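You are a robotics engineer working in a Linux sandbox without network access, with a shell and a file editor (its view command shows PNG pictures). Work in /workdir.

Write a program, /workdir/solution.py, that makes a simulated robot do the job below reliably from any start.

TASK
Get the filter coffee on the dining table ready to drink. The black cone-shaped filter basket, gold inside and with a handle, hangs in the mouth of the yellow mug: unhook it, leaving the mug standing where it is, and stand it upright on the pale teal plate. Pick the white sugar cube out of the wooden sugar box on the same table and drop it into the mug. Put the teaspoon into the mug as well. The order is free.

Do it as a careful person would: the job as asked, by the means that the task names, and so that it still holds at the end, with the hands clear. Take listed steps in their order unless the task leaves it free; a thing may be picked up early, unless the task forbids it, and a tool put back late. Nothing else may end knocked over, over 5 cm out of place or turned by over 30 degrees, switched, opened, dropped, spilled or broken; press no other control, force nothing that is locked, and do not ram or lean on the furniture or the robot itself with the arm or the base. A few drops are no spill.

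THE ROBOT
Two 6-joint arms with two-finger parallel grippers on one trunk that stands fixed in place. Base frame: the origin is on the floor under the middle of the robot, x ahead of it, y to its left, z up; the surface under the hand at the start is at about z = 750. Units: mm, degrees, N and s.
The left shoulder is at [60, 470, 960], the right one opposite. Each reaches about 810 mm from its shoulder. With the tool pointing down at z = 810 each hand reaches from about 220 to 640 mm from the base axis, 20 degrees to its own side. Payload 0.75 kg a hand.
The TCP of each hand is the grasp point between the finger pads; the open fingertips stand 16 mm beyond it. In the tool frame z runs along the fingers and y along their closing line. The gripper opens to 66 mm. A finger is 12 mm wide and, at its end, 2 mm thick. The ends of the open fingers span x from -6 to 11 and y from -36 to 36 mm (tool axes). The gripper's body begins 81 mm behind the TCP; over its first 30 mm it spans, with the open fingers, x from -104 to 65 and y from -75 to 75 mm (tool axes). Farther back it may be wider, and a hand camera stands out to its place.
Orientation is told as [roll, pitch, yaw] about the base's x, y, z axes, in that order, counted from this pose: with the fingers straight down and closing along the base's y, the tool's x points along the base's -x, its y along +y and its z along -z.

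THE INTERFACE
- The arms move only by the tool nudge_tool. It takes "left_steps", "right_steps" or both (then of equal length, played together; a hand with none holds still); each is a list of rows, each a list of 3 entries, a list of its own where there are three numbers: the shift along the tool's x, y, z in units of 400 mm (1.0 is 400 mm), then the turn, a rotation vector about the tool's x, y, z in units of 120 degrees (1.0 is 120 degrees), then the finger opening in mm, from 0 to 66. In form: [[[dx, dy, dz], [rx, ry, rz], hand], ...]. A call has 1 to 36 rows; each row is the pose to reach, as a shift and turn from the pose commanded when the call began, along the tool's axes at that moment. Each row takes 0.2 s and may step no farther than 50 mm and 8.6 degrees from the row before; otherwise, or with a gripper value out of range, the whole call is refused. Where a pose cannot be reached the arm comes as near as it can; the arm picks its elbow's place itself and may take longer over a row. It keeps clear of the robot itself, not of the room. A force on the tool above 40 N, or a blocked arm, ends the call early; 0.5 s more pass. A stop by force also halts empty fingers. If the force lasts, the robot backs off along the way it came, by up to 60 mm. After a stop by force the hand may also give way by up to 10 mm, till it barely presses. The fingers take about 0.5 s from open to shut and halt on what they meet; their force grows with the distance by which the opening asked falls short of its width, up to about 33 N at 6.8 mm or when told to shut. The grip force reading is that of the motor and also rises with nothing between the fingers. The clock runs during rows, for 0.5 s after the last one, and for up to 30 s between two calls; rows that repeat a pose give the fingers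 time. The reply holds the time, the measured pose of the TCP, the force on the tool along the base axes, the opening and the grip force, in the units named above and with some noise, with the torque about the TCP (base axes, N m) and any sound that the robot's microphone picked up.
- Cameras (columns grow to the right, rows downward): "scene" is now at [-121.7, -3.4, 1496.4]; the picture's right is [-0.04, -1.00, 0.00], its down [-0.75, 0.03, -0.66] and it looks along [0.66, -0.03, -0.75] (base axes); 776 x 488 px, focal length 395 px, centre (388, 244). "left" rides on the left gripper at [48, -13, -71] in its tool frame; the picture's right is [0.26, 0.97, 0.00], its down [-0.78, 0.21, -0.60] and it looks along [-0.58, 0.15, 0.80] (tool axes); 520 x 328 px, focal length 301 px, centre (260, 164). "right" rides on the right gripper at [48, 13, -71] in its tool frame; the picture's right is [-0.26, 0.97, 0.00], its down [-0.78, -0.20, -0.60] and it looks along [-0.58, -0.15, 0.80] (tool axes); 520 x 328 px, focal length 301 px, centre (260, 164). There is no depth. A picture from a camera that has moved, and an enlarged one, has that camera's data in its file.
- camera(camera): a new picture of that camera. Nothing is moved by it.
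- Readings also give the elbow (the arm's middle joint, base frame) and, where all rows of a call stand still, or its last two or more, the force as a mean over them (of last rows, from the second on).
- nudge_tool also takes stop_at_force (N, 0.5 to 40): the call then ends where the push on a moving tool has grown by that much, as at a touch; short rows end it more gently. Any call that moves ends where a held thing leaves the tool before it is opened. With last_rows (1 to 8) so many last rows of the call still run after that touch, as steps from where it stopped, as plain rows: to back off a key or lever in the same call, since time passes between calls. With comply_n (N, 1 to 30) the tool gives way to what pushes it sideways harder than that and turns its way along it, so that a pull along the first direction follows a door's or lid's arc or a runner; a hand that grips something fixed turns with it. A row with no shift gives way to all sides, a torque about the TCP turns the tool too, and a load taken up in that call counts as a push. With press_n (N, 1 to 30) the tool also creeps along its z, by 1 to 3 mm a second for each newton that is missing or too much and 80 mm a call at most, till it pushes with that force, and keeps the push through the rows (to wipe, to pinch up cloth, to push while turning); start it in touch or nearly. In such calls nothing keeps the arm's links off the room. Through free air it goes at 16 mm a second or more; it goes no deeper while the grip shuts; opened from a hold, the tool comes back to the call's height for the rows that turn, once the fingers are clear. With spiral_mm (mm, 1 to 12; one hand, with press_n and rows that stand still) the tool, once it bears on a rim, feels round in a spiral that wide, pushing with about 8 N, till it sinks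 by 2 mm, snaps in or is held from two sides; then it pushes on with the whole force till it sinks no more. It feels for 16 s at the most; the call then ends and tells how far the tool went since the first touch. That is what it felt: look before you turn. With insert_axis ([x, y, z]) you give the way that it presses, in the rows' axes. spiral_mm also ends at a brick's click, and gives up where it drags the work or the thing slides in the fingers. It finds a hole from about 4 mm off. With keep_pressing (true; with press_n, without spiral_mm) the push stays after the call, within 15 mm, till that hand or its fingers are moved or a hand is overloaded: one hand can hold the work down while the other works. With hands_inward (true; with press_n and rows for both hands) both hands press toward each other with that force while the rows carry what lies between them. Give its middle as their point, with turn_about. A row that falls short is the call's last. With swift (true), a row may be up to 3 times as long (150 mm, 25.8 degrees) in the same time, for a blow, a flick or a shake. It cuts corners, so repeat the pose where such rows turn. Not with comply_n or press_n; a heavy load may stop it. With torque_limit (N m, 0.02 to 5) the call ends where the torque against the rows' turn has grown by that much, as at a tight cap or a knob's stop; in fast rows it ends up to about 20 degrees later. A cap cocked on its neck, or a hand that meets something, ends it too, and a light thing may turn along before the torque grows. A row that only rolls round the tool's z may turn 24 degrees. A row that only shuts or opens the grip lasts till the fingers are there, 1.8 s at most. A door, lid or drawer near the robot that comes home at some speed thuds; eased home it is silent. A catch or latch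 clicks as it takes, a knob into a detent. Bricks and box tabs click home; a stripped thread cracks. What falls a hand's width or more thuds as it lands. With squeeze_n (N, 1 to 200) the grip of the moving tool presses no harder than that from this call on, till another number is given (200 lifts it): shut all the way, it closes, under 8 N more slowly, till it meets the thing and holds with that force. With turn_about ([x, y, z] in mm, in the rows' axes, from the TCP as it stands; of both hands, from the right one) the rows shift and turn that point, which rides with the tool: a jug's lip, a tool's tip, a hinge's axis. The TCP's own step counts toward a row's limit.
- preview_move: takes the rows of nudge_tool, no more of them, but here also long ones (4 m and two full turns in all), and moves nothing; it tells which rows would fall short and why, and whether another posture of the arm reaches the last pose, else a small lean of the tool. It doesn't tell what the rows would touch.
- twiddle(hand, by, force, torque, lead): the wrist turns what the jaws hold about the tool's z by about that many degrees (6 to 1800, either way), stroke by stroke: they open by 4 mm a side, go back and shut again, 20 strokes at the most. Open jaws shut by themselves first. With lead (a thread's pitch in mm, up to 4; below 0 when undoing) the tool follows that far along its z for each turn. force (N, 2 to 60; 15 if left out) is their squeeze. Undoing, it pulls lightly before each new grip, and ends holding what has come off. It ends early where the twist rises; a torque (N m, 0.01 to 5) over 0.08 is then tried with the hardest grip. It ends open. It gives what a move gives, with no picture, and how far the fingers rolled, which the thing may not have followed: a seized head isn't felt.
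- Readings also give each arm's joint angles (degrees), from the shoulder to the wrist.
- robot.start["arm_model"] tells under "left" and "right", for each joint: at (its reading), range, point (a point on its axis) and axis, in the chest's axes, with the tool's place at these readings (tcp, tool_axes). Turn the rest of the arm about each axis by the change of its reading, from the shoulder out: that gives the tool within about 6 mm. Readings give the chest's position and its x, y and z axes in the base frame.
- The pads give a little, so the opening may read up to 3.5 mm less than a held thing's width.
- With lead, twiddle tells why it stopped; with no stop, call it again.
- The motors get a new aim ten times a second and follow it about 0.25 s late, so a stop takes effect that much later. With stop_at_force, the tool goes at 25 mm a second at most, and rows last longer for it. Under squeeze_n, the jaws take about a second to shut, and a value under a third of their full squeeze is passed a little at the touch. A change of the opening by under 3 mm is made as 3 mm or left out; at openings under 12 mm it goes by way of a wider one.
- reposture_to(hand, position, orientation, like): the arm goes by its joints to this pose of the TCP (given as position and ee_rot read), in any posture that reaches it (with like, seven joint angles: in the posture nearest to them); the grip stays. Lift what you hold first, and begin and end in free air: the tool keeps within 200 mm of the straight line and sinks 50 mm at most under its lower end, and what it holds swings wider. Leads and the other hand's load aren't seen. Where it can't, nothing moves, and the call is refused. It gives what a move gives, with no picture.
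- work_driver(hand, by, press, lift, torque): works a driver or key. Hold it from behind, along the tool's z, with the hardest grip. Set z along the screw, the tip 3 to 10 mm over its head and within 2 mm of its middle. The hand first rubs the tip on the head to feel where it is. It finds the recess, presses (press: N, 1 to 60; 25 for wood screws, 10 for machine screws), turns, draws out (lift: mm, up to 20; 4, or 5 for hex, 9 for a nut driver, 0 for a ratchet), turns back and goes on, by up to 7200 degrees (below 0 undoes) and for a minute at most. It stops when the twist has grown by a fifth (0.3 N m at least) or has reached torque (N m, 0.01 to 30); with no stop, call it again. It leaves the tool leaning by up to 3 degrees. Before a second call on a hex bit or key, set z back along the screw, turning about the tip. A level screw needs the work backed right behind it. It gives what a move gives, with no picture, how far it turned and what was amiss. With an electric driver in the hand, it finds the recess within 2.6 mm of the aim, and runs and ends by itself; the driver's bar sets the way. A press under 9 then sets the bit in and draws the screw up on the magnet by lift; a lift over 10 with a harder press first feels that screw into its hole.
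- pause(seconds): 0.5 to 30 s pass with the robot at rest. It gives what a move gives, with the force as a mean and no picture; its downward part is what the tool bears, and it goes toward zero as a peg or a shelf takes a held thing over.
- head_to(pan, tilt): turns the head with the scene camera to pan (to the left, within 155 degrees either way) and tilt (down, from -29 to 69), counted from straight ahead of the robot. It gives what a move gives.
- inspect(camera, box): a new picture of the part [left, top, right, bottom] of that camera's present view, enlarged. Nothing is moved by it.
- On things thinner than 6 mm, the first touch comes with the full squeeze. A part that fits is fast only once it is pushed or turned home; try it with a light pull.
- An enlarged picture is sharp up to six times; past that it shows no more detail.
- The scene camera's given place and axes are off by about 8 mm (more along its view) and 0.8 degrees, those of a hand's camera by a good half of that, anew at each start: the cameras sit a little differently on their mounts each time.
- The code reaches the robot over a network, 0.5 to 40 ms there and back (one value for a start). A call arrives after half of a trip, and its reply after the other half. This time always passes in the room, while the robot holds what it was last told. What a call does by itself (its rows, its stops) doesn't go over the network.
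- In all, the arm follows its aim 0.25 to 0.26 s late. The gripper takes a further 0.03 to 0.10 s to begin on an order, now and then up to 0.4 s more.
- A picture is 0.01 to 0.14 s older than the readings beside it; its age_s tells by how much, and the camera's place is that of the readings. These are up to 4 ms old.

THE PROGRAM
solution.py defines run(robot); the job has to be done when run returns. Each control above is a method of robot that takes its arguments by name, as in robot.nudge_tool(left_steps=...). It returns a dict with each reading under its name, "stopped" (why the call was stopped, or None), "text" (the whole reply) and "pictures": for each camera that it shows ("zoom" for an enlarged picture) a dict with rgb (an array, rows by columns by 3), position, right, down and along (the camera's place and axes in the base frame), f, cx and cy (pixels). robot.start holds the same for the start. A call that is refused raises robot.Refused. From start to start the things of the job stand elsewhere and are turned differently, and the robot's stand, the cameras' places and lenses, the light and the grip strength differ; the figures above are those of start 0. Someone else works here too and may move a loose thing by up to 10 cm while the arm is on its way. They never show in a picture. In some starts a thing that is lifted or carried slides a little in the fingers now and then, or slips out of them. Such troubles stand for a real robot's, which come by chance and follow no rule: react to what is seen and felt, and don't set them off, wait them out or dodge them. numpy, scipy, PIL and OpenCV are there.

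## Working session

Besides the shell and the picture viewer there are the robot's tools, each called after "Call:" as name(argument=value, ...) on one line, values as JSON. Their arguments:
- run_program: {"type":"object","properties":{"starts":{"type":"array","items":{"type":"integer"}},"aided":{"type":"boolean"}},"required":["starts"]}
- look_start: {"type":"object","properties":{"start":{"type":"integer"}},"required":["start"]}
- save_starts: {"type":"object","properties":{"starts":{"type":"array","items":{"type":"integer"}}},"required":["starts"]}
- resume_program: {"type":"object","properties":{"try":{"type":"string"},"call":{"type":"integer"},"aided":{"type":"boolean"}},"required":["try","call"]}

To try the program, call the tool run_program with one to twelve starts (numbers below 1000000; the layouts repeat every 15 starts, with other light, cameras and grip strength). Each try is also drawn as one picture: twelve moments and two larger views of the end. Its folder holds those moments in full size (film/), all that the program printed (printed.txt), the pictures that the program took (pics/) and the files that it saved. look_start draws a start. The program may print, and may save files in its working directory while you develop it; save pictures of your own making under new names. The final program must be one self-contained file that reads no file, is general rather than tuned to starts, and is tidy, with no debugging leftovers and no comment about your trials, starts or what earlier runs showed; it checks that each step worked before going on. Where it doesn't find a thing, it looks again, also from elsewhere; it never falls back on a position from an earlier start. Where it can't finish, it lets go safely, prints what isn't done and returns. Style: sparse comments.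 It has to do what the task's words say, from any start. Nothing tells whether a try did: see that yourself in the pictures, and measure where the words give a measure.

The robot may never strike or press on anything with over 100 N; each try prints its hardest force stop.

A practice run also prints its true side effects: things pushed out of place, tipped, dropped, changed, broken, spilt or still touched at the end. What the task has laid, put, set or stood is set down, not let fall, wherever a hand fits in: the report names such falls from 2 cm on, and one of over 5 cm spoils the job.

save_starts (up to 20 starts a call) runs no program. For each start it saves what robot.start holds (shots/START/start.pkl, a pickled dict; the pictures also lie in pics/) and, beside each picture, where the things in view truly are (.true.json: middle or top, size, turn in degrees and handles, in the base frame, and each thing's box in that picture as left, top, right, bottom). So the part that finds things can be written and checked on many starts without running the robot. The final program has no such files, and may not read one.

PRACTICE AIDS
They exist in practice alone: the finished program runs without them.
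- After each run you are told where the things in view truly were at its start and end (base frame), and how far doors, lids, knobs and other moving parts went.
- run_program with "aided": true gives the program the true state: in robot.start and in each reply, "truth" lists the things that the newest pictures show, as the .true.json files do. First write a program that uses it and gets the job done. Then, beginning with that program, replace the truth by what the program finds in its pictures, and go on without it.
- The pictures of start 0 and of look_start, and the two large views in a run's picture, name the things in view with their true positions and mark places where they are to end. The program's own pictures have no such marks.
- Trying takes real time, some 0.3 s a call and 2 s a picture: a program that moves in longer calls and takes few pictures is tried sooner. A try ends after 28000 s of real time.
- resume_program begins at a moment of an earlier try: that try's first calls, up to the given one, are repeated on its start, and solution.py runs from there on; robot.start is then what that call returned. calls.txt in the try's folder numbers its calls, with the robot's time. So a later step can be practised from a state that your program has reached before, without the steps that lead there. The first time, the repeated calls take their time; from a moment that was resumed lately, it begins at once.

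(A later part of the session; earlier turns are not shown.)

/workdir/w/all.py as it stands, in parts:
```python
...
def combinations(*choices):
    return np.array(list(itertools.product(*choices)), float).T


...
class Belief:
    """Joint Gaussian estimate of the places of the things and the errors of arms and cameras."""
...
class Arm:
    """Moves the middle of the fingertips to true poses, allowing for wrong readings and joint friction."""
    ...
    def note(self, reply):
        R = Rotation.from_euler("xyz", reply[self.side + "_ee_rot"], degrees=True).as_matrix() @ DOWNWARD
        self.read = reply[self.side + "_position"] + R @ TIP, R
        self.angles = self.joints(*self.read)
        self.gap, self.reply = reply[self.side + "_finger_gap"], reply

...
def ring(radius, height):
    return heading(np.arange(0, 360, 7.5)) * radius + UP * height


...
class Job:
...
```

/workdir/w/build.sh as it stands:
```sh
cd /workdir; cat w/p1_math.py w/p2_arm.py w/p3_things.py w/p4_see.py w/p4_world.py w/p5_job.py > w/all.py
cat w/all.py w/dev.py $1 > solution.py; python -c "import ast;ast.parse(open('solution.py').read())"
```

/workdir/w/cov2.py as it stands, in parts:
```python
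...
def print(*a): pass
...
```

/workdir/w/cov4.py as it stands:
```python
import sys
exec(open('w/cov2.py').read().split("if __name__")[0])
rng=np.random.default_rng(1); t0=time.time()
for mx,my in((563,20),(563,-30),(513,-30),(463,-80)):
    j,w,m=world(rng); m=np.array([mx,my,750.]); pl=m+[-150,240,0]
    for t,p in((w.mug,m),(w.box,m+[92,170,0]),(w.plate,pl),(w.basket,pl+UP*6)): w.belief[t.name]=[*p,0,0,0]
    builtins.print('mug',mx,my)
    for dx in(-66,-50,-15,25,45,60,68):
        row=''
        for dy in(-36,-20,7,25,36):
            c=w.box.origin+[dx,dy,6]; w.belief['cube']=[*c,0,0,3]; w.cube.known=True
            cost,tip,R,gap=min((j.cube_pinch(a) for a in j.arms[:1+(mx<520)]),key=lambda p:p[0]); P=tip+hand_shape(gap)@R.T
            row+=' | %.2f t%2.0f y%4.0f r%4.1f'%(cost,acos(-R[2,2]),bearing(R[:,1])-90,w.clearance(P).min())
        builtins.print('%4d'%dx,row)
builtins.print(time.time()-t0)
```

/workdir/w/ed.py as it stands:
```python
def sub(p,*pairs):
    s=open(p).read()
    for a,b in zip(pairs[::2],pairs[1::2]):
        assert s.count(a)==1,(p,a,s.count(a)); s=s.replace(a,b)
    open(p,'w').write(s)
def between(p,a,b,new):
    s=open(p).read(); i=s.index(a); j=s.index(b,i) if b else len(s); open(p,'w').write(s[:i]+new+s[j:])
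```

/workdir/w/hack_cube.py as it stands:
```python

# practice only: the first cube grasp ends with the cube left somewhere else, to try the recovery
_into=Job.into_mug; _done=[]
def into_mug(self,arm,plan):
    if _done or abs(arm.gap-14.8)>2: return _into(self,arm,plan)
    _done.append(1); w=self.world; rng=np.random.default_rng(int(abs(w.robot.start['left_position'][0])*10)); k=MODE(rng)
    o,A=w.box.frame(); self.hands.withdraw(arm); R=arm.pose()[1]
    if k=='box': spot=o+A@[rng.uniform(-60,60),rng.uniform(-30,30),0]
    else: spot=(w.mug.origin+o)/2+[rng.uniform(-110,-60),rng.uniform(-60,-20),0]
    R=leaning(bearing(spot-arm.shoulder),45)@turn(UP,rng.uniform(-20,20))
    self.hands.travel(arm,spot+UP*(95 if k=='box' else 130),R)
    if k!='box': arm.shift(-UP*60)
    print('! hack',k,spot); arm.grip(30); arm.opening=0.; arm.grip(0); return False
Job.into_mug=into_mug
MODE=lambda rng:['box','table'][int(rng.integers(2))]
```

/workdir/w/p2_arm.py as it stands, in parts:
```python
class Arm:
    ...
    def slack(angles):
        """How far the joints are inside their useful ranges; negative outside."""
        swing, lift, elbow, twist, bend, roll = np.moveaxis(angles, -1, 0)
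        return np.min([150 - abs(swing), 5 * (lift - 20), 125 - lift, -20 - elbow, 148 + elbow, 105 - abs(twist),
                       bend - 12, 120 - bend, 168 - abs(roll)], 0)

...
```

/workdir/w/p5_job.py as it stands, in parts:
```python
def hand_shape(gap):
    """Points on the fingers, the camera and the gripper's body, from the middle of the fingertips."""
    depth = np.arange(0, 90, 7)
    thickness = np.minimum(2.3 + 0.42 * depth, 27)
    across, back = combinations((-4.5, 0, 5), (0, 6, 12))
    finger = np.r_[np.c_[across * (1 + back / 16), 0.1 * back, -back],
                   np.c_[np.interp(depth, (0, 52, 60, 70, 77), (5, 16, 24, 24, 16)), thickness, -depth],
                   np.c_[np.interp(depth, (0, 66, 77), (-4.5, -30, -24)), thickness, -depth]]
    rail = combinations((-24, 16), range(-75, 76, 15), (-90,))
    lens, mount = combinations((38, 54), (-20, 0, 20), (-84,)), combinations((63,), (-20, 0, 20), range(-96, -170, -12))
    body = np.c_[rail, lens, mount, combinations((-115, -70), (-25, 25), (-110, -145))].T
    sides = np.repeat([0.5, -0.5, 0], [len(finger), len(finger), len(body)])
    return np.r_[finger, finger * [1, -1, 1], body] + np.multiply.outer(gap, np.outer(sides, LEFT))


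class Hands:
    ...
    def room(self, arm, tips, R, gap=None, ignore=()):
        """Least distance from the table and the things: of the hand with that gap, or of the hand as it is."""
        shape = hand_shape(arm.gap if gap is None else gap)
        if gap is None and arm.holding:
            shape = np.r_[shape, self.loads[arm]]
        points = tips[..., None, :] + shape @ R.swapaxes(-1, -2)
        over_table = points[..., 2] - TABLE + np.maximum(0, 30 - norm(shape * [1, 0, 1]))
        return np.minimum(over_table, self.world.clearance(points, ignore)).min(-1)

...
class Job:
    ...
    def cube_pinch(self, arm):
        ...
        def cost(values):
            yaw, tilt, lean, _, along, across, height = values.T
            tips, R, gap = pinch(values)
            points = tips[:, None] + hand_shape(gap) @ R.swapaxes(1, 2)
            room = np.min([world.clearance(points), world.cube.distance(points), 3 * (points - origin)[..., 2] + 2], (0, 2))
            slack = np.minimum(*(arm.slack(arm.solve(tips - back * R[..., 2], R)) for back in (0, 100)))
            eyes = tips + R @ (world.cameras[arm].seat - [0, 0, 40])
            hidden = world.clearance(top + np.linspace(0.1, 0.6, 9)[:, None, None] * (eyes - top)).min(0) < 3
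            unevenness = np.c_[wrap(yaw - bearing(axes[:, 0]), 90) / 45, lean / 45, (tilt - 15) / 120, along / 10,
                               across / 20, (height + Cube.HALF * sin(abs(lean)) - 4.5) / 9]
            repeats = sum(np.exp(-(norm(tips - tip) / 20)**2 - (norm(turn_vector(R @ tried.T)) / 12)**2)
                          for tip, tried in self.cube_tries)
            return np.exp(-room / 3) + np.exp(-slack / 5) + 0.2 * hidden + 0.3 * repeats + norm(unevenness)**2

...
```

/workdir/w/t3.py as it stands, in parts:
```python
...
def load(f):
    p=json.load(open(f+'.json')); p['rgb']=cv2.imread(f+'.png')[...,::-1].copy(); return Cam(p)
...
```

```bash
cd /workdir; cat > /tmp/e.py <<'EOF'
import sys; sys.path.insert(0,'w')
from ed import *
between('w/p5_job.py','    rail = comb','    sides = ','''    rail = combinations((-24, 13), range(-75, 76, 15), (-90,)).T
    motor = combinations((-115, -70), (-25, 25), (-110, -145)).T
    camera = np.concatenate([ring(9, -84)[::8], *(ring(15, z)[::6] for z in range(-96, -170, -12))])
    body = np.r_[rail, motor, camera + [49, -12.5 * arm.sign, 0]]
''')
sub('w/p5_job.py','def hand_shape(gap):','def hand_shape(arm, gap):','hand_shape(arm.gap if','hand_shape(arm, arm.gap if','hand_shape(gap) @','hand_shape(arm, gap) @')
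sub('w/p2_arm.py','5 * (lift - 20)','8 * (lift - 20)')
sub('w/cov4.py','hand_shape(gap)','hand_shape(j.arms[0],gap)','j.arms[:1+(mx<520)]','j.arms[:1]','in((563,20),(563,-30),(513,-30),(463,-80))','in eval(sys.argv[1])')
EOF
python /tmp/e.py; sh w/build.sh; (timeout 570 python w/cov4.py '((563,20),(563,-30))' > /tmp/a &  timeout 570 python w/cov4.py '((513,-30),(463,-80))' >/tmp/b; wait); cat /tmp/a /tmp/b; python - <<'EOF'
import pickle,glob
for f in sorted(glob.glob('/workdir/runs/019_*/log.pkl')):
    log=pickle.load(open(f,'rb'))
    print(f.split('/')[-2],[max(r[s+'_joint angles'][1] for n,kw,r,t in log if s+'_joint angles' in r) for s in('left','right')])
EOF
```

```text
mug 563 20
 -66  | 2.82 t20 y  -7 r-1.8 | 2.05 t17 y  -4 r-0.6 | 1.71 t 9 y  -3 r-0.7 | 1.89 t 9 y   0 r-0.8 | 6.28 t31 y  30 r-5.2
 -50  | 1.41 t26 y  -7 r 1.0 | 0.53 t17 y  -7 r 4.4 | 0.29 t15 y   0 r 4.7 | 0.94 t19 y   6 r 1.1 | 3.20 t24 y  10 r-2.6
 -15  | 0.92 t30 y -78 r 3.0 | 0.48 t29 y -10 r 3.7 | 0.20 t31 y   4 r 5.3 | 0.82 t19 y -82 r 3.2 | 1.47 t22 y -83 r 1.3
  25  | 2.59 t45 y -46 r-0.1 | 1.25 t36 y-190 r 3.6 | 0.98 t36 y-175 r 2.8 | 3.03 t42 y  11 r-2.5 | 5.96 t36 y-233 r-4.9
  45  | 10.45 t52 y -43 r-3.9 | 3.02 t46 y -14 r 1.9 | 2.35 t47 y   6 r-0.5 | 6.41 t53 y -47 r-4.8 | 6.63 t38 y-232 r-5.0
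  60  | 150.77 t54 y  -1 r-6.6 | 30.38 t52 y -11 r-4.8 | 9.31 t51 y -24 r-5.2 | 7.53 t53 y -39 r-5.0 | 7.87 t49 y -50 r-5.2
  68  | 2252.10 t56 y -18 r-5.0 | 244.67 t55 y -11 r-5.6 | 17.32 t52 y -13 r-5.7 | 9.61 t52 y -40 r-5.2 | 9.11 t49 y -42 r-5.4
mug 563 -30
 -66  | 6.26 t29 y-165 r-5.2 | 5.81 t29 y-160 r-4.9 | 5.44 t27 y-154 r-4.7 | 6.04 t34 y  25 r-5.0 | 6.43 t24 y  -4 r-5.3
 -50  | 1.93 t31 y -18 r 0.4 | 1.36 t25 y -13 r 2.3 | 1.07 t21 y  -3 r 1.9 | 1.93 t21 y   4 r-1.2 | 5.48 t43 y  23 r-4.8
 -15  | 1.56 t39 y -14 r 1.0 | 0.67 t35 y -11 r 4.8 | 0.75 t37 y   2 r 1.8 | 1.73 t26 y -76 r 0.9 | 2.76 t27 y -75 r-1.0
  25  | 33.37 t52 y -35 r-6.1 | 9.88 t50 y -16 r-5.1 | 3.95 t42 y-245 r-1.9 | 6.20 t50 y -51 r-4.8 | 6.60 t38 y-231 r-5.0
  45  | 5212.18 t58 y -51 r-7.4 | 452.31 t54 y -52 r-7.7 | 16.08 t52 y  -9 r-6.0 | 8.77 t52 y -42 r-5.0 | 8.69 t52 y -33 r-5.6
  60  | 543040.46 t59 y -11 r-5.8 | 35059.73 t58 y  -9 r-6.3 | 589.89 t55 y -11 r-7.0 | 60.95 t54 y -10 r-7.7 | 25.01 t53 y -52 r-6.1
  68  | 9146923.49 t59 y -11 r-6.7 | 413697.80 t59 y -13 r-7.0 | 5781.46 t57 y  -4 r-7.3 | 620.99 t55 y -48 r-5.7 | 140.24 t54 y -17 r-7.4
65.83047747612
mug 513 -30
 -66  | 1.91 t23 y  -3 r 0.5 | 1.12 t14 y  -3 r 2.9 | 0.91 t 6 y  -1 r 1.9 | 1.47 t 7 y   2 r 0.3 | 6.01 t42 y -90 r-5.2
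 -50  | 1.39 t23 y  -9 r 0.1 | 0.40 t12 y  -3 r 3.8 | 0.15 t11 y   0 r 6.1 | 0.72 t17 y   5 r 1.5 | 1.46 t 5 y -90 r 0.3
 -15  | 0.44 t27 y -79 r 6.3 | 0.34 t27 y -81 r 6.7 | 0.15 t26 y   6 r 6.4 | 0.37 t13 y -83 r 5.4 | 0.89 t20 y -84 r 5.2
  25  | 1.16 t36 y-247 r 3.8 | 0.57 t33 y -12 r 4.8 | 0.45 t34 y   4 r 3.7 | 1.14 t24 y -77 r 2.2 | 2.11 t26 y -77 r 0.6
  45  | 1.93 t42 y -17 r 0.2 | 0.79 t42 y -10 r 3.4 | 0.72 t44 y   6 r 2.9 | 1.88 t30 y -73 r 0.8 | 5.83 t32 y-234 r-4.9
  60  | 3.45 t51 y -35 r 0.1 | 1.23 t47 y -13 r 4.6 | 1.68 t49 y   1 r 0.3 | 3.88 t33 y -66 r-2.3 | 5.96 t36 y-233 r-4.9
  68  | 7.15 t52 y -36 r 0.2 | 2.45 t50 y -19 r 2.3 | 2.26 t49 y   3 r-0.0 | 6.03 t50 y -50 r-4.7 | 6.21 t36 y-231 r-4.9
mug 463 -80
 -66  | 1.33 t23 y  -2 r 0.5 | 0.68 t14 y  -2 r 3.1 | 0.50 t 7 y  -1 r 3.2 | 1.37 t 6 y  -0 r 0.5 | 4.40 t13 y-176 r-3.9
 -50  | 0.91 t35 y  81 r 1.7 | 0.32 t12 y  -0 r 4.9 | 0.12 t10 y   1 r 6.8 | 0.51 t10 y -92 r 2.7 | 1.13 t 1 y -90 r 1.4
 -15  | 0.19 t26 y -82 r 6.8 | 0.10 t25 y -82 r 8.8 | 0.11 t16 y -85 r 8.3 | 0.24 t10 y -86 r 6.3 | 0.60 t12 y -87 r 4.1
  25  | 0.65 t36 y-253 r 5.3 | 0.52 t29 y -10 r 4.5 | 0.31 t32 y   6 r 4.6 | 0.80 t19 y -77 r 2.6 | 1.54 t20 y -83 r 1.2
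  45  | 1.13 t38 y-252 r 5.0 | 0.59 t36 y -13 r 4.6 | 0.48 t42 y   8 r 5.1 | 1.19 t24 y -77 r 1.8 | 2.30 t23 y -79 r-0.3
  60  | 1.98 t41 y -20 r 0.1 | 0.75 t41 y -13 r 5.4 | 0.85 t42 y   2 r 2.2 | 1.91 t29 y -75 r 0.6 | 5.86 t29 y-234 r-4.9
  68  | 2.33 t44 y -27 r 1.0 | 0.92 t49 y -17 r 3.4 | 1.35 t46 y   1 r 0.8 | 2.21 t31 y -73 r-0.0 | 5.90 t33 y-234 r-4.9
67.64068031311035
019_start100 [62.0, 59.6]
019_start101 [65.1, 52.6]
019_start102 [58.6, 57.5]
019_start103 [54.0, 42.3]
019_start104 [58.2, 58.3]
019_start105 [52.5, 44.9]
019_start106 [62.5, 45.4]
019_start107 [58.6, 45.9]
019_start108 [55.5, 49.5]
019_start109 [59.6, 56.1]
019_start110 [58.3, 45.5]
019_start111 [61.2, 52.7]
```

```bash
cd /workdir; cat > /tmp/c.py <<'EOF'
import pickle,sys
exec(open('w/all.py').read())
np.set_printoptions(precision=1,suppress=True,linewidth=200)
log=pickle.load(open('runs/022_start101/log.pkl','rb'))
class Rb: start=log[0][2]
b=Belief(); a=Arm(Rb,'left',b)
for i in (0,20,54,69,81,83,84,99,100,115,118,121):
    if 'left_position' in log[i][2]: a.note(log[i][2]); print(i,a.angles,log[i][2]['left_joint angles'])
EOF
python /tmp/c.py
```

```text
0 [-49.5  76.1 -68.4  -0.1  98.4 -49.5] [49.5, 2.7, 0.0, 79.7, 0.1, 98.3, 49.4]
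54 [-35.   38.9 -61.5  23.5  47.7 -47.1] [34.9, 40.0, 0.0, 72.5, -23.4, 47.9, 47.0]
69 [-33.2   9.  -23.8  44.6  55.8 -61.8] [33.2, 69.9, 0.0, 34.9, -44.5, 55.9, 61.6]
81 [-35.3  12.6 -30.9  51.8  54.6 -69.5] [35.2, 66.2, 0.0, 42.2, -51.8, 54.5, 69.5]
83 [-34.4   8.6 -25.1  50.8  55.  -67.1] [34.4, 70.3, 0.0, 36.1, -50.6, 55.1, 66.9]
84 [-37.9  21.3 -41.7  53.   55.  -73.7] [37.9, 57.6, 0.0, 52.7, -52.9, 55.2, 73.5]
99 [-33.5  11.3 -28.3  51.1  51.2 -67.4] [33.5, 67.5, 0.0, 39.5, -51.1, 51.2, 67.2]
100 [-33.4  11.3 -28.1  50.8  51.3 -67.1] [33.4, 67.5, 0.0, 39.3, -50.7, 51.3, 67.0]
115 [-34.7  10.4 -29.4  53.   56.2 -71.1] [34.7, 68.5, 0.0, 40.5, -52.9, 56.2, 70.8]
118 [-34.7  10.6 -30.2  53.5  55.6 -72.1] [34.7, 68.2, 0.0, 41.4, -53.4, 55.6, 72.0]
121 [-43.6  30.7 -41.8   5.5  45.3  -1.1] [43.7, 48.0, 0.0, 53.1, -5.6, 45.3, 1.2]
```

```bash
cd /workdir; sed -i 's/8 \* (lift - 20)/8 * (lift - 9)/' w/p2_arm.py; sh w/build.sh; (timeout 570 python w/cov4.py '((563,20),(563,-30))' > /tmp/a &  timeout 570 python w/cov4.py '((513,-30),(463,-80))' >/tmp/b; wait); cat /tmp/a /tmp/b
```

```text
mug 563 20
 -66  | 1.87 t23 y  -1 r 0.3 | 1.13 t11 y  -3 r 2.0 | 1.09 t 7 y  -2 r 2.9 | 1.60 t 9 y   2 r 0.2 | 3.39 t19 y   8 r-2.5
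 -50  | 1.38 t22 y   2 r 0.6 | 0.42 t15 y  -3 r 5.1 | 0.20 t12 y   1 r 6.2 | 0.69 t20 y   8 r 2.5 | 1.71 t23 y   6 r-0.8
 -15  | 0.45 t27 y -77 r 5.5 | 0.33 t27 y -76 r 6.0 | 0.15 t27 y   5 r 6.2 | 0.48 t13 y -83 r 5.1 | 0.83 t16 y -86 r 3.8
  25  | 0.91 t36 y-250 r 4.7 | 0.57 t34 y -13 r 3.9 | 0.30 t32 y   5 r 5.4 | 0.73 t37 y  13 r 2.2 | 1.99 t25 y -82 r 2.2
  45  | 1.48 t37 y-244 r 3.1 | 0.52 t38 y -12 r 4.1 | 0.25 t41 y   7 r 6.5 | 0.79 t45 y  13 r 1.6 | 2.93 t49 y  16 r-2.2
  60  | 1.66 t44 y -28 r 0.6 | 0.67 t40 y -13 r 4.5 | 0.33 t46 y   5 r 6.1 | 0.98 t50 y  13 r 1.7 | 3.47 t50 y  14 r-2.9
  68  | 1.75 t46 y -31 r 1.1 | 0.74 t42 y -11 r 3.4 | 0.39 t48 y   5 r 5.1 | 1.14 t51 y  12 r 0.8 | 6.10 t37 y-234 r-4.9
mug 563 -30
 -66  | 2.62 t25 y -14 r-1.0 | 1.92 t20 y  -9 r 0.6 | 1.60 t10 y  -2 r 0.6 | 2.11 t 9 y   0 r-0.9 | 6.22 t38 y  26 r-5.2
 -50  | 1.52 t26 y  -9 r 0.6 | 0.62 t18 y  -7 r 4.2 | 0.49 t16 y   1 r 3.8 | 1.30 t22 y   8 r 0.9 | 2.90 t24 y  12 r-1.8
 -15  | 0.69 t36 y-260 r 5.9 | 0.52 t32 y  -8 r 4.5 | 0.23 t31 y   6 r 5.6 | 0.85 t32 y  12 r 1.4 | 1.49 t23 y -84 r 2.3
  25  | 1.57 t40 y -13 r 1.0 | 0.81 t36 y-189 r 3.7 | 0.69 t35 y-175 r 4.6 | 1.74 t40 y  13 r-0.6 | 5.86 t32 y-235 r-4.9
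  45  | 1.82 t45 y -30 r 1.1 | 0.74 t42 y -15 r 4.7 | 0.88 t43 y   2 r 2.1 | 5.56 t52 y -55 r-4.5 | 6.04 t35 y-232 r-4.9
  60  | 3.55 t50 y -38 r 0.2 | 1.19 t47 y -13 r 4.0 | 1.56 t48 y   7 r 0.3 | 4.14 t51 y   7 r-3.4 | 6.46 t37 y-230 r-5.0
  68  | 4.71 t56 y -28 r-1.5 | 2.55 t50 y -18 r 0.8 | 2.45 t54 y   7 r-1.0 | 5.84 t55 y -51 r-4.6 | 6.59 t44 y -16 r-5.2
67.45535492897034
mug 513 -30
 -66  | 1.49 t22 y   4 r 0.7 | 0.59 t13 y  -1 r 3.6 | 0.75 t 5 y  -0 r 3.6 | 1.44 t 8 y   2 r 0.4 | 4.01 t20 y   5 r-3.2
 -50  | 0.77 t34 y  80 r 3.0 | 0.37 t12 y   2 r 4.8 | 0.14 t10 y   3 r 7.7 | 0.62 t18 y   5 r 2.2 | 1.24 t 3 y -90 r 1.2
 -15  | 0.19 t26 y -82 r 6.8 | 0.13 t24 y -82 r 9.0 | 0.13 t22 y   6 r 6.8 | 0.28 t 9 y -87 r 5.8 | 0.51 t13 y -88 r 5.2
  25  | 0.53 t35 y-259 r 5.6 | 0.46 t30 y -11 r 4.5 | 0.17 t31 y   8 r 6.8 | 0.62 t37 y  13 r 2.4 | 1.17 t21 y -84 r 4.0
  45  | 0.78 t36 y-253 r 4.9 | 0.52 t36 y -12 r 3.7 | 0.21 t39 y   8 r 6.4 | 0.65 t44 y  15 r 2.5 | 1.79 t47 y  16 r-0.0
  60  | 1.12 t36 y-248 r 3.2 | 0.54 t37 y -12 r 4.1 | 0.21 t42 y   6 r 6.4 | 0.73 t46 y  14 r 1.9 | 2.34 t26 y -77 r 0.2
  68  | 1.52 t39 y -18 r 0.3 | 0.58 t38 y -12 r 4.4 | 0.24 t47 y   6 r 6.1 | 0.73 t49 y  13 r 2.1 | 2.67 t51 y  16 r-2.0
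mug 463 -80
 -66  | 1.26 t25 y   3 r 1.1 | 0.48 t13 y   1 r 4.3 | 0.52 t 4 y   1 r 3.9 | 1.36 t 8 y   2 r 0.6 | 5.82 t55 y -97 r-5.0
 -50  | 0.53 t29 y-100 r 4.2 | 0.34 t11 y  -1 r 4.4 | 0.12 t 9 y   3 r 7.9 | 0.49 t10 y -93 r 2.9 | 1.08 t 0 y -86 r 2.1
 -15  | 0.13 t26 y -85 r 7.7 | 0.08 t24 y -85 r 9.2 | 0.09 t16 y -87 r 8.3 | 0.21 t 8 y -87 r 6.2 | 0.42 t13 y -88 r 4.5
  25  | 0.37 t34 y-264 r 6.4 | 0.23 t26 y -80 r 7.6 | 0.16 t30 y   7 r 6.5 | 0.46 t15 y -82 r 5.2 | 0.94 t15 y -85 r 3.8
  45  | 0.51 t35 y-258 r 5.2 | 0.46 t34 y-263 r 6.1 | 0.21 t32 y   6 r 6.0 | 0.62 t44 y  15 r 2.7 | 1.34 t22 y -85 r 2.4
  60  | 0.90 t33 y -73 r 2.2 | 0.50 t35 y -12 r 3.9 | 0.24 t39 y   7 r 6.2 | 0.68 t48 y  13 r 2.2 | 1.88 t21 y -81 r 0.2
  68  | 1.37 t36 y -11 r 0.8 | 0.53 t38 y -12 r 3.4 | 0.25 t46 y   6 r 5.8 | 0.70 t48 y  13 r 2.0 | 2.16 t26 y -76 r-0.1
67.99467253684998
```

```bash
cd /workdir; sed -i "s/^MODE=.*/MODE=lambda rng:'box'/; s/rng.uniform(-60,60),rng.uniform(-30,30),0\]/rng.uniform(0,62),rng.uniform(-30,30),0]/; s/95 if k=='box'/75 if k=='box'/" w/hack_cube.py; cat >> w/hack_cube.py <<'EOF'
Job.place_spoon=lambda self:True
EOF
sh w/build.sh w/hack_cube.py
```

```text
(no output)
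```

Call:
run_program(starts=[101,10,11,25,26,1,2,3,4,5], aided=true)

```text
start 101: the program ran to its end; ended at 319 s after 162 calls; force stops 0; side effects: none; picture: runs/023_start101/film.png
truly, at the start (base frame, mm): filter basket middle [574.0, 20.0, 882.0], turned 0.0 degrees; teal plate middle [426.0, 305.0, 758.0], turned -89.0 degrees; sugar cube middle [640.0, 190.0, 762.0], turned 0.0 degrees; yellow mug middle [575.0, 20.0, 796.0], turned 0.0 degrees; teaspoon middle [490.0, -130.0, 753.0], turned 90.0 degrees
truly, at the end (base frame, mm): filter basket middle [432.0, 320.0, 796.0], turned 60.0 degrees; teal plate middle [426.0, 305.0, 758.0], turned -89.0 degrees; yellow mug middle [575.0, 20.0, 796.0], turned 0.0 degrees; teaspoon middle [490.0, -130.0, 753.0], turned 90.0 degrees
! hack box [671.  162.  749.6]
Not done: sugar cube into the mug
cpu 33

start 10: the program ran to its end; ended at 117 s after 87 calls; force stops 0; side effects: none; picture: runs/023_start10/film.png
truly, at the start (base frame, mm): filter basket middle [574.0, -30.0, 882.0], turned 0.0 degrees; teal plate middle [418.0, 157.0, 758.0], turned -87.0 degrees; sugar cube middle [640.0, 140.0, 762.0], turned 0.0 degrees; yellow mug middle [575.0, -30.0, 796.0], turned 0.0 degrees; teaspoon middle [490.0, -180.0, 753.0], turned 90.0 degrees
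truly, at the end (base frame, mm): filter basket middle [421.0, 132.0, 796.0], turned -59.0 degrees; teal plate middle [418.0, 157.0, 758.0], turned -87.0 degrees; sugar cube middle [580.0, -21.0, 764.0], turned -16.0 degrees; yellow mug middle [575.0, -29.0, 796.0], turned 1.0 degrees; teaspoon middle [490.0, -180.0, 753.0], turned 90.0 degrees
! hack box [653.7 165.4 749.9]
Done.
cpu 15

start 11: the program ran to its end; ended at 114 s after 86 calls; force stops 0; side effects: none; picture: runs/023_start11/film.png
truly, at the start (base frame, mm): filter basket middle [574.0, 20.0, 882.0], turned 0.0 degrees; teal plate middle [426.0, 305.0, 758.0], turned -89.0 degrees; sugar cube middle [640.0, 190.0, 762.0], turned 0.0 degrees; yellow mug middle [575.0, 20.0, 796.0], turned 0.0 degrees; teaspoon middle [490.0, -130.0, 753.0], turned 90.0 degrees
truly, at the end (base frame, mm): filter basket middle [434.0, 320.0, 796.0], turned 60.0 degrees; teal plate middle [426.0, 305.0, 758.0], turned -89.0 degrees; yellow mug middle [575.0, 20.0, 796.0], turned 0.0 degrees; teaspoon middle [490.0, -130.0, 753.0], turned 90.0 degrees
! hack box [696.9 173.4 749.7]
Done.
cpu 16

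start 25: the program ran to its end; ended at 138 s after 103 calls; force stops 0; side effects: none; picture: runs/023_start25/film.png
truly, at the start (base frame, mm): filter basket middle [574.0, -30.0, 882.0], turned 0.0 degrees; teal plate middle [418.0, 157.0, 758.0], turned -87.0 degrees; sugar cube middle [640.0, 140.0, 762.0], turned 0.0 degrees; yellow mug middle [575.0, -30.0, 796.0], turned 0.0 degrees; teaspoon middle [490.0, -180.0, 753.0], turned 90.0 degrees
truly, at the end (base frame, mm): filter basket middle [429.0, 144.0, 796.0], turned -52.0 degrees; teal plate middle [418.0, 157.0, 758.0], turned -87.0 degrees; sugar cube middle [577.0, -35.0, 762.0], turned -58.0 degrees; yellow mug middle [575.0, -30.0, 796.0], turned 0.0 degrees; teaspoon middle [490.0, -180.0, 753.0], turned 90.0 degrees
! hack box [656.8 118.5 749.9]
Done.
cpu 18

start 26: the program ran to its end; ended at 122 s after 97 calls; force stops 0; side effects: none; picture: runs/023_start26/film.png
truly, at the start (base frame, mm): filter basket middle [574.0, 20.0, 882.0], turned 0.0 degrees; teal plate middle [426.0, 305.0, 758.0], turned -89.0 degrees; sugar cube middle [640.0, 190.0, 762.0], turned 0.0 degrees; yellow mug middle [575.0, 20.0, 796.0], turned 0.0 degrees; teaspoon middle [490.0, -130.0, 753.0], turned 90.0 degrees
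truly, at the end (base frame, mm): filter basket middle [432.0, 318.0, 796.0], turned 60.0 degrees; teal plate middle [426.0, 305.0, 758.0], turned -89.0 degrees; yellow mug middle [575.0, 20.0, 796.0], turned 0.0 degrees; teaspoon middle [490.0, -130.0, 753.0], turned 90.0 degrees
! hack box [703.  191.3 749.5]
Done.
cpu 15

start 1: the program ran to its end; ended at 122 s after 93 calls; force stops 0; side effects: none; picture: runs/023_start1/film.png
truly, at the start (base frame, mm): filter basket middle [524.0, -30.0, 882.0], turned 0.0 degrees; teal plate middle [399.0, 262.0, 758.0], turned 176.0 degrees; sugar cube middle [590.0, 140.0, 762.0], turned 0.0 degrees; yellow mug middle [525.0, -30.0, 796.0], turned 0.0 degrees; teaspoon middle [440.0, -180.0, 753.0], turned 90.0 degrees; wooden sugar box middle [605.0, 140.0, 777.0], turned 0.0 degrees
truly, at the end (base frame, mm): filter basket middle [412.0, 275.0, 796.0], turned 61.0 degrees; teal plate middle [399.0, 262.0, 758.0], turned 176.0 degrees; yellow mug middle [525.0, -30.0, 796.0], turned 0.0 degrees; teaspoon middle [440.0, -180.0, 753.0], turned 90.0 degrees
! hack box [661.8 155.2 749.3]
Done.
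cpu 16

start 2: the program ran to its end; ended at 123 s after 92 calls; force stops 0; side effects: none; picture: runs/023_start2/film.png
truly, at the start (base frame, mm): filter basket middle [524.0, -30.0, 882.0], turned 0.0 degrees; teal plate middle [350.0, 278.0, 758.0], turned -105.0 degrees; sugar cube middle [590.0, 140.0, 762.0], turned 0.0 degrees; yellow mug middle [525.0, -30.0, 796.0], turned 0.0 degrees; teaspoon middle [440.0, -180.0, 753.0], turned 90.0 degrees; wooden sugar box middle [605.0, 140.0, 777.0], turned 0.0 degrees
truly, at the end (base frame, mm): filter basket middle [362.0, 261.0, 796.0], turned -28.0 degrees; teal plate middle [350.0, 278.0, 758.0], turned -105.0 degrees; yellow mug middle [525.0, -30.0, 796.0], turned 0.0 degrees; teaspoon middle [440.0, -180.0, 753.0], turned 90.0 degrees
! hack box [625.8 149.  749.9]
Done.
cpu 16

start 3: the program ran to its end; ended at 122 s after 92 calls; force stops 0; side effects: none; picture: runs/023_start3/film.png
truly, at the start (base frame, mm): filter basket middle [524.0, 20.0, 882.0], turned 0.0 degrees; teal plate middle [340.0, 212.0, 758.0], turned 174.0 degrees; sugar cube middle [590.0, 190.0, 762.0], turned 0.0 degrees; yellow mug middle [525.0, 20.0, 796.0], turned 0.0 degrees; teaspoon middle [440.0, -130.0, 753.0], turned 90.0 degrees; wooden sugar box middle [605.0, 190.0, 777.0], turned 0.0 degrees
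truly, at the end (base frame, mm): filter basket middle [351.0, 202.0, 796.0], turned -31.0 degrees; teal plate middle [340.0, 212.0, 758.0], turned 174.0 degrees; yellow mug middle [525.0, 20.0, 796.0], turned 0.0 degrees; teaspoon middle [440.0, -130.0, 753.0], turned 90.0 degrees
! hack box [657.1 209.5 749.4]
Done.
cpu 15

start 4: the program ran to its end; ended at 123 s after 93 calls; force stops 0; side effects: none; picture: runs/023_start4/film.png
truly, at the start (base frame, mm): filter basket middle [524.0, -30.0, 882.0], turned 0.0 degrees; teal plate middle [383.0, 158.0, 758.0], turned -88.0 degrees; sugar cube middle [590.0, 140.0, 762.0], turned 0.0 degrees; yellow mug middle [525.0, -30.0, 796.0], turned 0.0 degrees; teaspoon middle [440.0, -180.0, 753.0], turned 90.0 degrees; wooden sugar box middle [605.0, 140.0, 777.0], turned 0.0 degrees
truly, at the end (base frame, mm): filter basket middle [398.0, 168.0, 796.0], turned 47.0 degrees; teal plate middle [383.0, 158.0, 758.0], turned -88.0 degrees; sugar cube middle [516.0, -19.0, 764.0], turned 47.0 degrees; yellow mug middle [525.0, -30.0, 796.0], turned 0.0 degrees; teaspoon middle [440.0, -180.0, 753.0], turned 90.0 degrees
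! hack box [657.1 151.9 749.6]
Done.
cpu 16

start 5: the program ran to its end; ended at 133 s after 101 calls; force stops 0; side effects: none; picture: runs/023_start5/film.png
truly, at the start (base frame, mm): filter basket middle [524.0, -30.0, 882.0], turned 0.0 degrees; teal plate middle [365.0, 266.0, 758.0], turned -75.0 degrees; sugar cube middle [590.0, 140.0, 762.0], turned 0.0 degrees; yellow mug middle [525.0, -30.0, 796.0], turned 0.0 degrees; teaspoon middle [440.0, -180.0, 753.0], turned 90.0 degrees; wooden sugar box middle [605.0, 140.0, 777.0], turned 0.0 degrees
truly, at the end (base frame, mm): filter basket middle [377.0, 277.0, 796.0], turned 60.0 degrees; teal plate middle [365.0, 266.0, 758.0], turned -75.0 degrees; sugar cube middle [518.0, -29.0, 762.0], turned -47.0 degrees; yellow mug middle [525.0, -30.0, 796.0], turned 0.0 degrees; teaspoon middle [440.0, -180.0, 753.0], turned 90.0 degrees
! hack box [652.8 151.7 749.8]
Done.
cpu 19
```

```bash
cd /workdir; sed -n '/^cube plan/,$p' runs/023_start101/trace.txt | cut -c1-190 | head -110; grep -c "cube plan left" runs/023_*/trace.txt
```

```text
cube plan left 0.17880053221117226 [-0.3 26.9 -0.3 31.3  0.7 -1.5  5.4]
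cube plan right 215614.64940266073 [287.1   0.2   1.5  24.    3.2  -4.2   8. ]
  #54 t67.9 l 16 [584.3 182.1 841.1] [3.4, -28.3, -4.8] F [-10.5, 7.0, 3.3] gap 31.7 follow travel close_in
  #55 inspect left None
     SEE 55 left cube ok sc 0.53 seen 1.00 bo 0.95 sur 0 [640.  189.8 755.8  -0.    0.    1.3] [-0.1  0.5 -0.4 -4.2 -0.2 -0.1]
  #56 t69.3 l 4 [614.1 177.1 813.6] [3.3, -28.9, -5.2] F [-19.9, 12.4, 1.5] gap 31.7 follow glide steer
  #57 inspect left None
     SEE 57 left cube ok sc 0.54 seen 1.00 bo 0.94 sur 1 [639.6 189.8 755.8  -0.    0.    1.5] [ 0.1  0.1  0.2 -4.3 -0.1 -0. ]
  #58 t70.7 l 4 [629.6 180.1 784.8] [3.7, -28.6, -4.8] F [-20.4, 12.6, 3.3] gap 31.7 follow glide steer
  #59 inspect left None
     SEE 59 left cube ok sc 0.41 seen 1.00 bo 0.94 sur 1 [639.4 189.6 755.8  -0.    0.    1.4] [ 0.1 -0.   0.3 -4.4 -0.1 -0. ]
  #60 t71.9 l 3 [640.5 179.4 763.9] [3.8, -28.8, -5.3] F [-19.9, 11.8, 5.2] gap 31.7 follow glide steer
  #61 t73.0 l 2 [641.4 178.9 764.8] [3.9, -28.9, -5.4] F [-22.8, 13.1, 3.3] gap 15.0 grip take move_cube
      * sugar cube [641.0, 188.0, 763.0] yaw 0.0 tilt 0 [757.0, 769.0]
  #62 t75.4 l 9 [612.6 181.5 824.7] [3.8, -29.0, -5.3] F [20.2, -12.7, -6.5] gap 15.0 follow glide shift
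      * sugar cube [611.0, 190.0, 822.0] yaw 0.0 tilt 0 [816.0, 828.0]
  #63 t76.9 l 5 [611.3 183.8 867.9] [4.3, -28.9, -5.2] F [-2.6, 1.8, -8.7] gap 15.0 follow glide shift
      * sugar cube [610.0, 191.0, 865.0] yaw 0.0 tilt 0 [859.0, 871.0]
  #64 t79.0 l 8 [666.9 145.7 827.4] [5.6, -44.8, -34.0] F [4.8, -3.1, 5.8] gap 15.0 follow travel into_mug
      * sugar cube [671.0, 160.0, 829.0] yaw -26.0 tilt 18 [821.0, 837.0]
! hack box [671.  162.  749.6]
  #65 t80.1 l 2 [667.1 146.3 826.6] [5.4, -44.8, -33.9] F [-6.2, 1.5, 2.8] gap 30.0 grip into_mug move_cube
      * sugar cube [688.0, 155.0, 762.0] yaw -116.0 tilt 0 [756.0, 768.0]
  #66 t81.3 l 2 [667.2 146.5 826.3] [5.6, -44.8, -34.2] F [-3.0, 1.8, 3.1] gap 0.0 grip into_mug move_cube
  #67 t82.4 l 2 [666.6 146.4 825.3] [5.3, -44.6, -34.0] F [-6.8, 3.4, 2.8] gap 31.0 grip let_go move_cube
  #68 t84.3 l 7 [624.8 168.8 866.1] [5.3, -44.1, -34.3] F [19.1, -10.5, -4.6] gap 31.0 follow glide shift
  #69 t88.0 l 16 [ 334.9  404.7 1080.7] [3.6, -1.0, -1.0] F [11.3, -4.2, 3.5] gap 31.0 follow travel park
  #70 inspect scene None
     SEE 70 scene mug ok sc 0.45 seen 1.00 bo 0.69 sur 1 [563.   20.1 750.1  -0.   -0.2   9.4] [ 3.7  1.9 -4.3 -0.7 -0.3 -0.4]
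  #71 inspect scene None
     SEE 71 scene box ok sc 0.56 seen 1.00 bo 0.92 sur 0 [654.3 189.4 749.7  -0.    0.5   0.1] [ 3.3  1.9 -4.7 -0.7 -0.3 -0.4]
  #72 inspect scene None
     SEE 72 scene cube NO sc 0.13 seen 0.62 bo 0.70 sur 0 [685.9 155.4 755.7   0.    0.  -25.1] [ 3.3  1.9 -4.7 -0.7 -0.3 -0.4]
overlook left 0.15323909387020668 [614.5 209.5 948.2] [ -25.5   44.3  -50.6    0.4   57.5 -136. ]
  #73 t93.6 l 22 [613.2 206.4 947.5] [-18.8, 18.2, 107.0] F [-19.7, 9.7, -2.4] gap 66.0 follow travel overlook
  #74 camera left None
     SEE 74 left box ok sc 0.31 seen 0.69 bo 0.97 sur 2 [654.2 189.1 749.7  -0.    0.5  -0. ] [ 2.2  1.   2.1 -4.5 -0.3 -0.1]
     SEE 74 left plate ok sc 0.13 seen 0.27 bo 0.87 sur 1 [424.7 302.6 750.3   0.   -0.4   1. ] [ 2.7  1.2  1.7 -4.4 -0.4  0.1]
  #75 inspect left None
     SEE 75 left cube NO sc 0.22 seen 0.56 bo 0.85 sur 0 [689.6 155.6 755.7  -0.1  -0.  -26.2] [ 2.7  1.2  1.7 -4.4 -0.4  0.1]
  #76 t99.0 l 22 [ 330.9  404.2 1080.4] [3.9, -1.2, -0.8] F [12.6, -5.0, 5.3] gap 66.0 follow travel park
overlook left 0.3881019785609475 [632.3 222.8 934.8] [ -22.4   39.2  -44.    -4.3   62.3 -144. ]
  #77 t104.5 l 24 [628.2 217.5 932.1] [-9.7, 20.9, 121.0] F [-23.7, 9.5, -3.7] gap 66.0 follow travel overlook
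  #78 camera left None
     SEE 78 left box ok sc 0.27 seen 0.63 bo 0.99 sur 1 [654.9 189.2 749.6  -0.    0.4  -0.2] [ 3.2  1.7  2.8 -4.5 -0.5  0. ]
     SEE 78 left plate ok sc 0.20 seen 0.33 bo 0.96 sur 1 [424.8 302.9 750.3   0.   -0.4   1. ] [ 2.8  1.6  2.3 -4.6 -0.5 -0.1]
  #79 inspect left None
     SEE 79 left cube NO sc 0.20 seen 0.40 bo 0.76 sur 0 [689.7 155.3 755.7  -0.   -0.  -23.8] [ 2.8  1.6  2.3 -4.6 -0.5 -0.1]
  #80 t110.3 l 24 [ 332.1  404.1 1078. ] [4.0, -0.8, -1.0] F [12.1, -5.5, 5.9] gap 66.0 follow travel park
  #81 inspect scene None
  #82 inspect scene None
     SEE 82 scene spoon ok sc 0.57 seen 1.00 bo 0.97 sur 0 [ 491.6 -129.7  750.     0.    -0.    90. ] [ 2.6  1.8 -5.  -0.8 -0.4 -0.4]
  #83 inspect scene None
  #84 inspect scene None
     SEE 84 scene cube NO sc 0.11 seen 0.68 bo 0.49 sur 0 [516.5 412.4 750.   -0.    0.    1. ] [ 2.6  1.8 -5.  -0.8 -0.4 -0.4]
  #85 inspect scene None
     SEE 85 scene cube NO sc 0.09 seen 0.59 bo 0.47 sur 0 [577.7 141.8 750.   -0.1  -0.1 -15.3] [ 2.6  1.8 -5.  -0.8 -0.4 -0.4]
  #86 inspect scene None
     SEE 86 scene cube NO sc 0.07 seen 0.19 bo 0.33 sur 0 [483.2 -82.  750.   -0.   -0.   30.1] [ 2.6  1.8 -5.  -0.8 -0.4 -0.4]
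overlook left 0.18943167917260406 [625.6 185.5 938.5] [ -27.5   41.1  -48.3    1.2   54.3 -139.1]
  #87 t123.1 l 23 [621.8 179.9 935.2] [-20.0, 20.4, 107.6] F [-20.7, 10.5, -2.4] gap 66.0 follow travel overlook
  #88 camera left None
     SEE 88 left box ok sc 0.34 seen 0.71 bo 0.97 sur 0 [654.7 188.9 749.6  -0.    0.4   0. ] [ 2.6  1.4  2.3 -4.6 -0.5 -0.1]
  #89 inspect left None
     SEE 89 left cube NO sc 0.00 seen 0.02 bo 0.50 sur 0 [565.6 146.8 750.   -0.    0.  -20. ] [ 2.6  1.4  2.3 -4.6 -0.5 -0.1]
  #90 t128.7 l 23 [ 331.5  402.5 1077.1] [3.9, -0.7, -1.0] F [12.6, -5.6, 5.5] gap 66.0 follow travel park
overlook left 0.3981649487735678 [688.9 197.8 936.7] [ -24.7   35.4  -42.8    2.4   43.3 -144.2]
  #91 t134.4 l 25 [683.7 187.9 932.5] [-26.7, 29.2, 111.4] F [-23.6, 10.7, -2.8] gap 66.0 follow travel overlook
  #92 camera left None
     SEE 92 left box ok sc 0.36 seen 0.71 bo 0.99 sur 0 [654.7 188.9 749.6  -0.    0.4   0. ] [ 2.6  1.4  2.7 -4.6 -0.5 -0.1]
  #93 inspect left None
     SEE 93 left cube NO sc 0.10 seen 0.24 bo 0.17 sur 0 [834.5 261.1 750.    0.    0.   42.1] [ 2.6  1.4  2.7 -4.6 -0.5 -0.1]
  #94 t140.3 l 25 [ 332.2  405.8 1078.1] [3.9, -0.8, -1.0] F [12.0, -4.0, 5.9] gap 66.0 follow travel park
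overlook left 0.20934289402846532 [669.2 268.1 936.9] [ -19.1   40.   -47.3    0.9   53.  -140.4]
  #95 t145.8 l 24 [664.5 261.5 931.7] [-19.9, 22.0, 117.1] F [-21.1, 8.0, -1.8] gap 66.0 follow travel overlook
  #96 camera left None
     SEE 96 left box ok sc 0.24 seen 0.52 bo 1.00 sur 3 [654.9 189.  749.6  -0.    0.4   0.2] [ 2.  -0.9  1.  -4.6 -0.6  0.2]
  #97 inspect left None
     SEE 97 left cube NO sc 0.08 seen 0.12 bo 0.08 sur 0 [776.3 342.2 750.    0.   -0.  -40. ] [ 2.  -0.9  1.  -4.6 -0.6  0.2]
  #98 t151.6 l 24 [ 332.8  407.6 1078.9] [3.9, -0.7, -0.8] F [12.1, -5.2, 6.0] gap 66.0 follow travel park
overlook left 0.11518417717721847 [598.6 256.4 946.2] [ -21.7   47.7  -55.3    0.2   62.5 -132.6]
  #99 t156.7 l 22 [595.9 253.9 944.6] [-14.4, 13.4, 109.2] F [-18.7, 8.1, -2.8] gap 66.0 follow travel overlook
  #100 camera left None
     SEE 100 left basket ok sc 0.14 seen 0.30 bo 0.77 sur 1 [424.4 305.5 755.2  -0.1   0.2   0. ] [ 1.1 -1.2  1.  -4.6 -0.7  0.1]
     SEE 100 left box ok sc 0.20 seen 0.37 bo 0.81 sur 13 [656.2 188.4 749.6  -0.    0.4   0.3] [-3.4 -0.6  0.1 -4.7 -0.6  0.3]
     SEE 100 left plate ok sc 0.21 seen 0.38 bo 0.84 sur 8 [423.9 302.8 750.3   0.   -0.4   1.1] [-1.1 -0.9  0.3 -4.5 -0.8  0.4]
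  #101 inspect left None
     SEE 101 left cube NO sc 0.14 seen 0.27 bo 0.77 sur 0 [571.6 204.7 750.    0.   -0.    0.1] [-1.1 -0.9  0.3 -4.5 -0.8  0.4]
  #102 t162.1 l 22 [ 336.3  406.2 1079.9] [3.8, -0.4, -0.4] F [12.3, -4.5, 5.6] gap 66.0 follow travel park
overlook left 0.11167187612799563 [550.6 171.2 945.8] [ -31.3   47.7  -55.1    0.5   63.3 -132.3]
  #103 t167.0 l 21 [551.7 170.4 945.6] [-14.5, 12.7, 99.3] F [-15.1, 10.9, -1.6] gap 66.0 follow travel overlook
  #104 camera left None
     SEE 104 left basket ok sc 0.17 seen 0.44 bo 0.62 sur 1 [424.1 305.5 755.5  -0.    0.1   0. ] [-1.2 -0.5  0.7 -4.5 -0.7  0.4]
     SEE 104 left box ok sc 0.30 seen 0.64 bo 0.99 sur 9 [656.7 187.7 749.6   0.    0.5   0. ] [ 0.1  1.1  1.3 -4.3 -1.1  0.3]
     SEE 104 left plate ok sc 0.14 seen 0.40 bo 1.00 sur 9 [425.7 302.9 750.3   0.   -0.4   1.5] [-0.8  1.8  1.4 -4.5 -1.2  0.1]
  #105 inspect left None
     SEE 105 left cube NO sc 0.03 seen 0.05 bo 0.40 sur 0 [470.8 228.8 750.   -0.    0.   -9.6] [-0.8  1.8  1.4 -4.5 -1.2  0.1]
  #106 t172.2 l 21 [ 335.5  404.2 1078.9] [3.9, 0.0, -0.7] F [12.6, -5.4, 5.8] gap 66.0 follow travel park
overlook left 0.22070526197172077 [574.6 111.  950.7] [ -35.1   42.4  -48.6    0.2   54.7 -139. ]
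  #107 t177.3 l 22 [575.2 107.2 947.9] [-19.7, 21.3, 100.2] F [-14.6, 10.9, -1.8] gap 66.0 follow travel overlook
  #108 camera left None
     SEE 108 left mug NO sc 0.24 seen 0.67 bo 0.42 sur 0 [556.5  18.5 750.1  -0.   -0.2   8.5] [-0.8  1.8  1.4 -4.5 -1.2  0.1]
     SEE 108 left box ok sc 0.40 seen 0.83 bo 0.98 sur 1 [655.5 187.8 749.6  -0.    0.5   0.1] [-0.1  1.3  1.  -4.4 -1.3  0.2]
     SEE 108 left plate ok sc 0.17 seen 0.34 bo 1.00 sur 2 [426.5 303.1 750.3   0.   -0.4   1.8] [-0.7  1.1  1.7 -4.3 -1.2  0.1]
  #109 inspect left None
     SEE 109 left cube NO sc 0.14 seen 0.34 bo 0.55 sur 0 [544.6  45.3 750.   -0.   -0.   37. ] [-0.7  1.1  1.7 -4.3 -1.2  0.1]
  #110 t182.7 l 22 [ 334.1  404.6 1078.8] [3.9, 0.1, -0.5] F [12.2, -5.0, 4.8] gap 66.0 follow travel park
overlook left 0.4155049598907367 [642.  126.4 947.8] [ -31.1   36.9  -43.4    0.5   44.9 -144.1]
  #111 t188.2 l 24 [640.8 118.9 942.4] [-25.1, 29.9, 106.2] F [-21.4, 13.3, -2.8] gap 66.0 follow travel overlook
  #112 camera left None
runs/023_start1/trace.txt:2
runs/023_start10/trace.txt:2
runs/023_start101/trace.txt:1
runs/023_start11/trace.txt:2
runs/023_start2/trace.txt:2
runs/023_start25/trace.txt:3
runs/023_start26/trace.txt:2
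runs/023_start3/trace.txt:2
runs/023_start4/trace.txt:2
runs/023_start5/trace.txt:3
```

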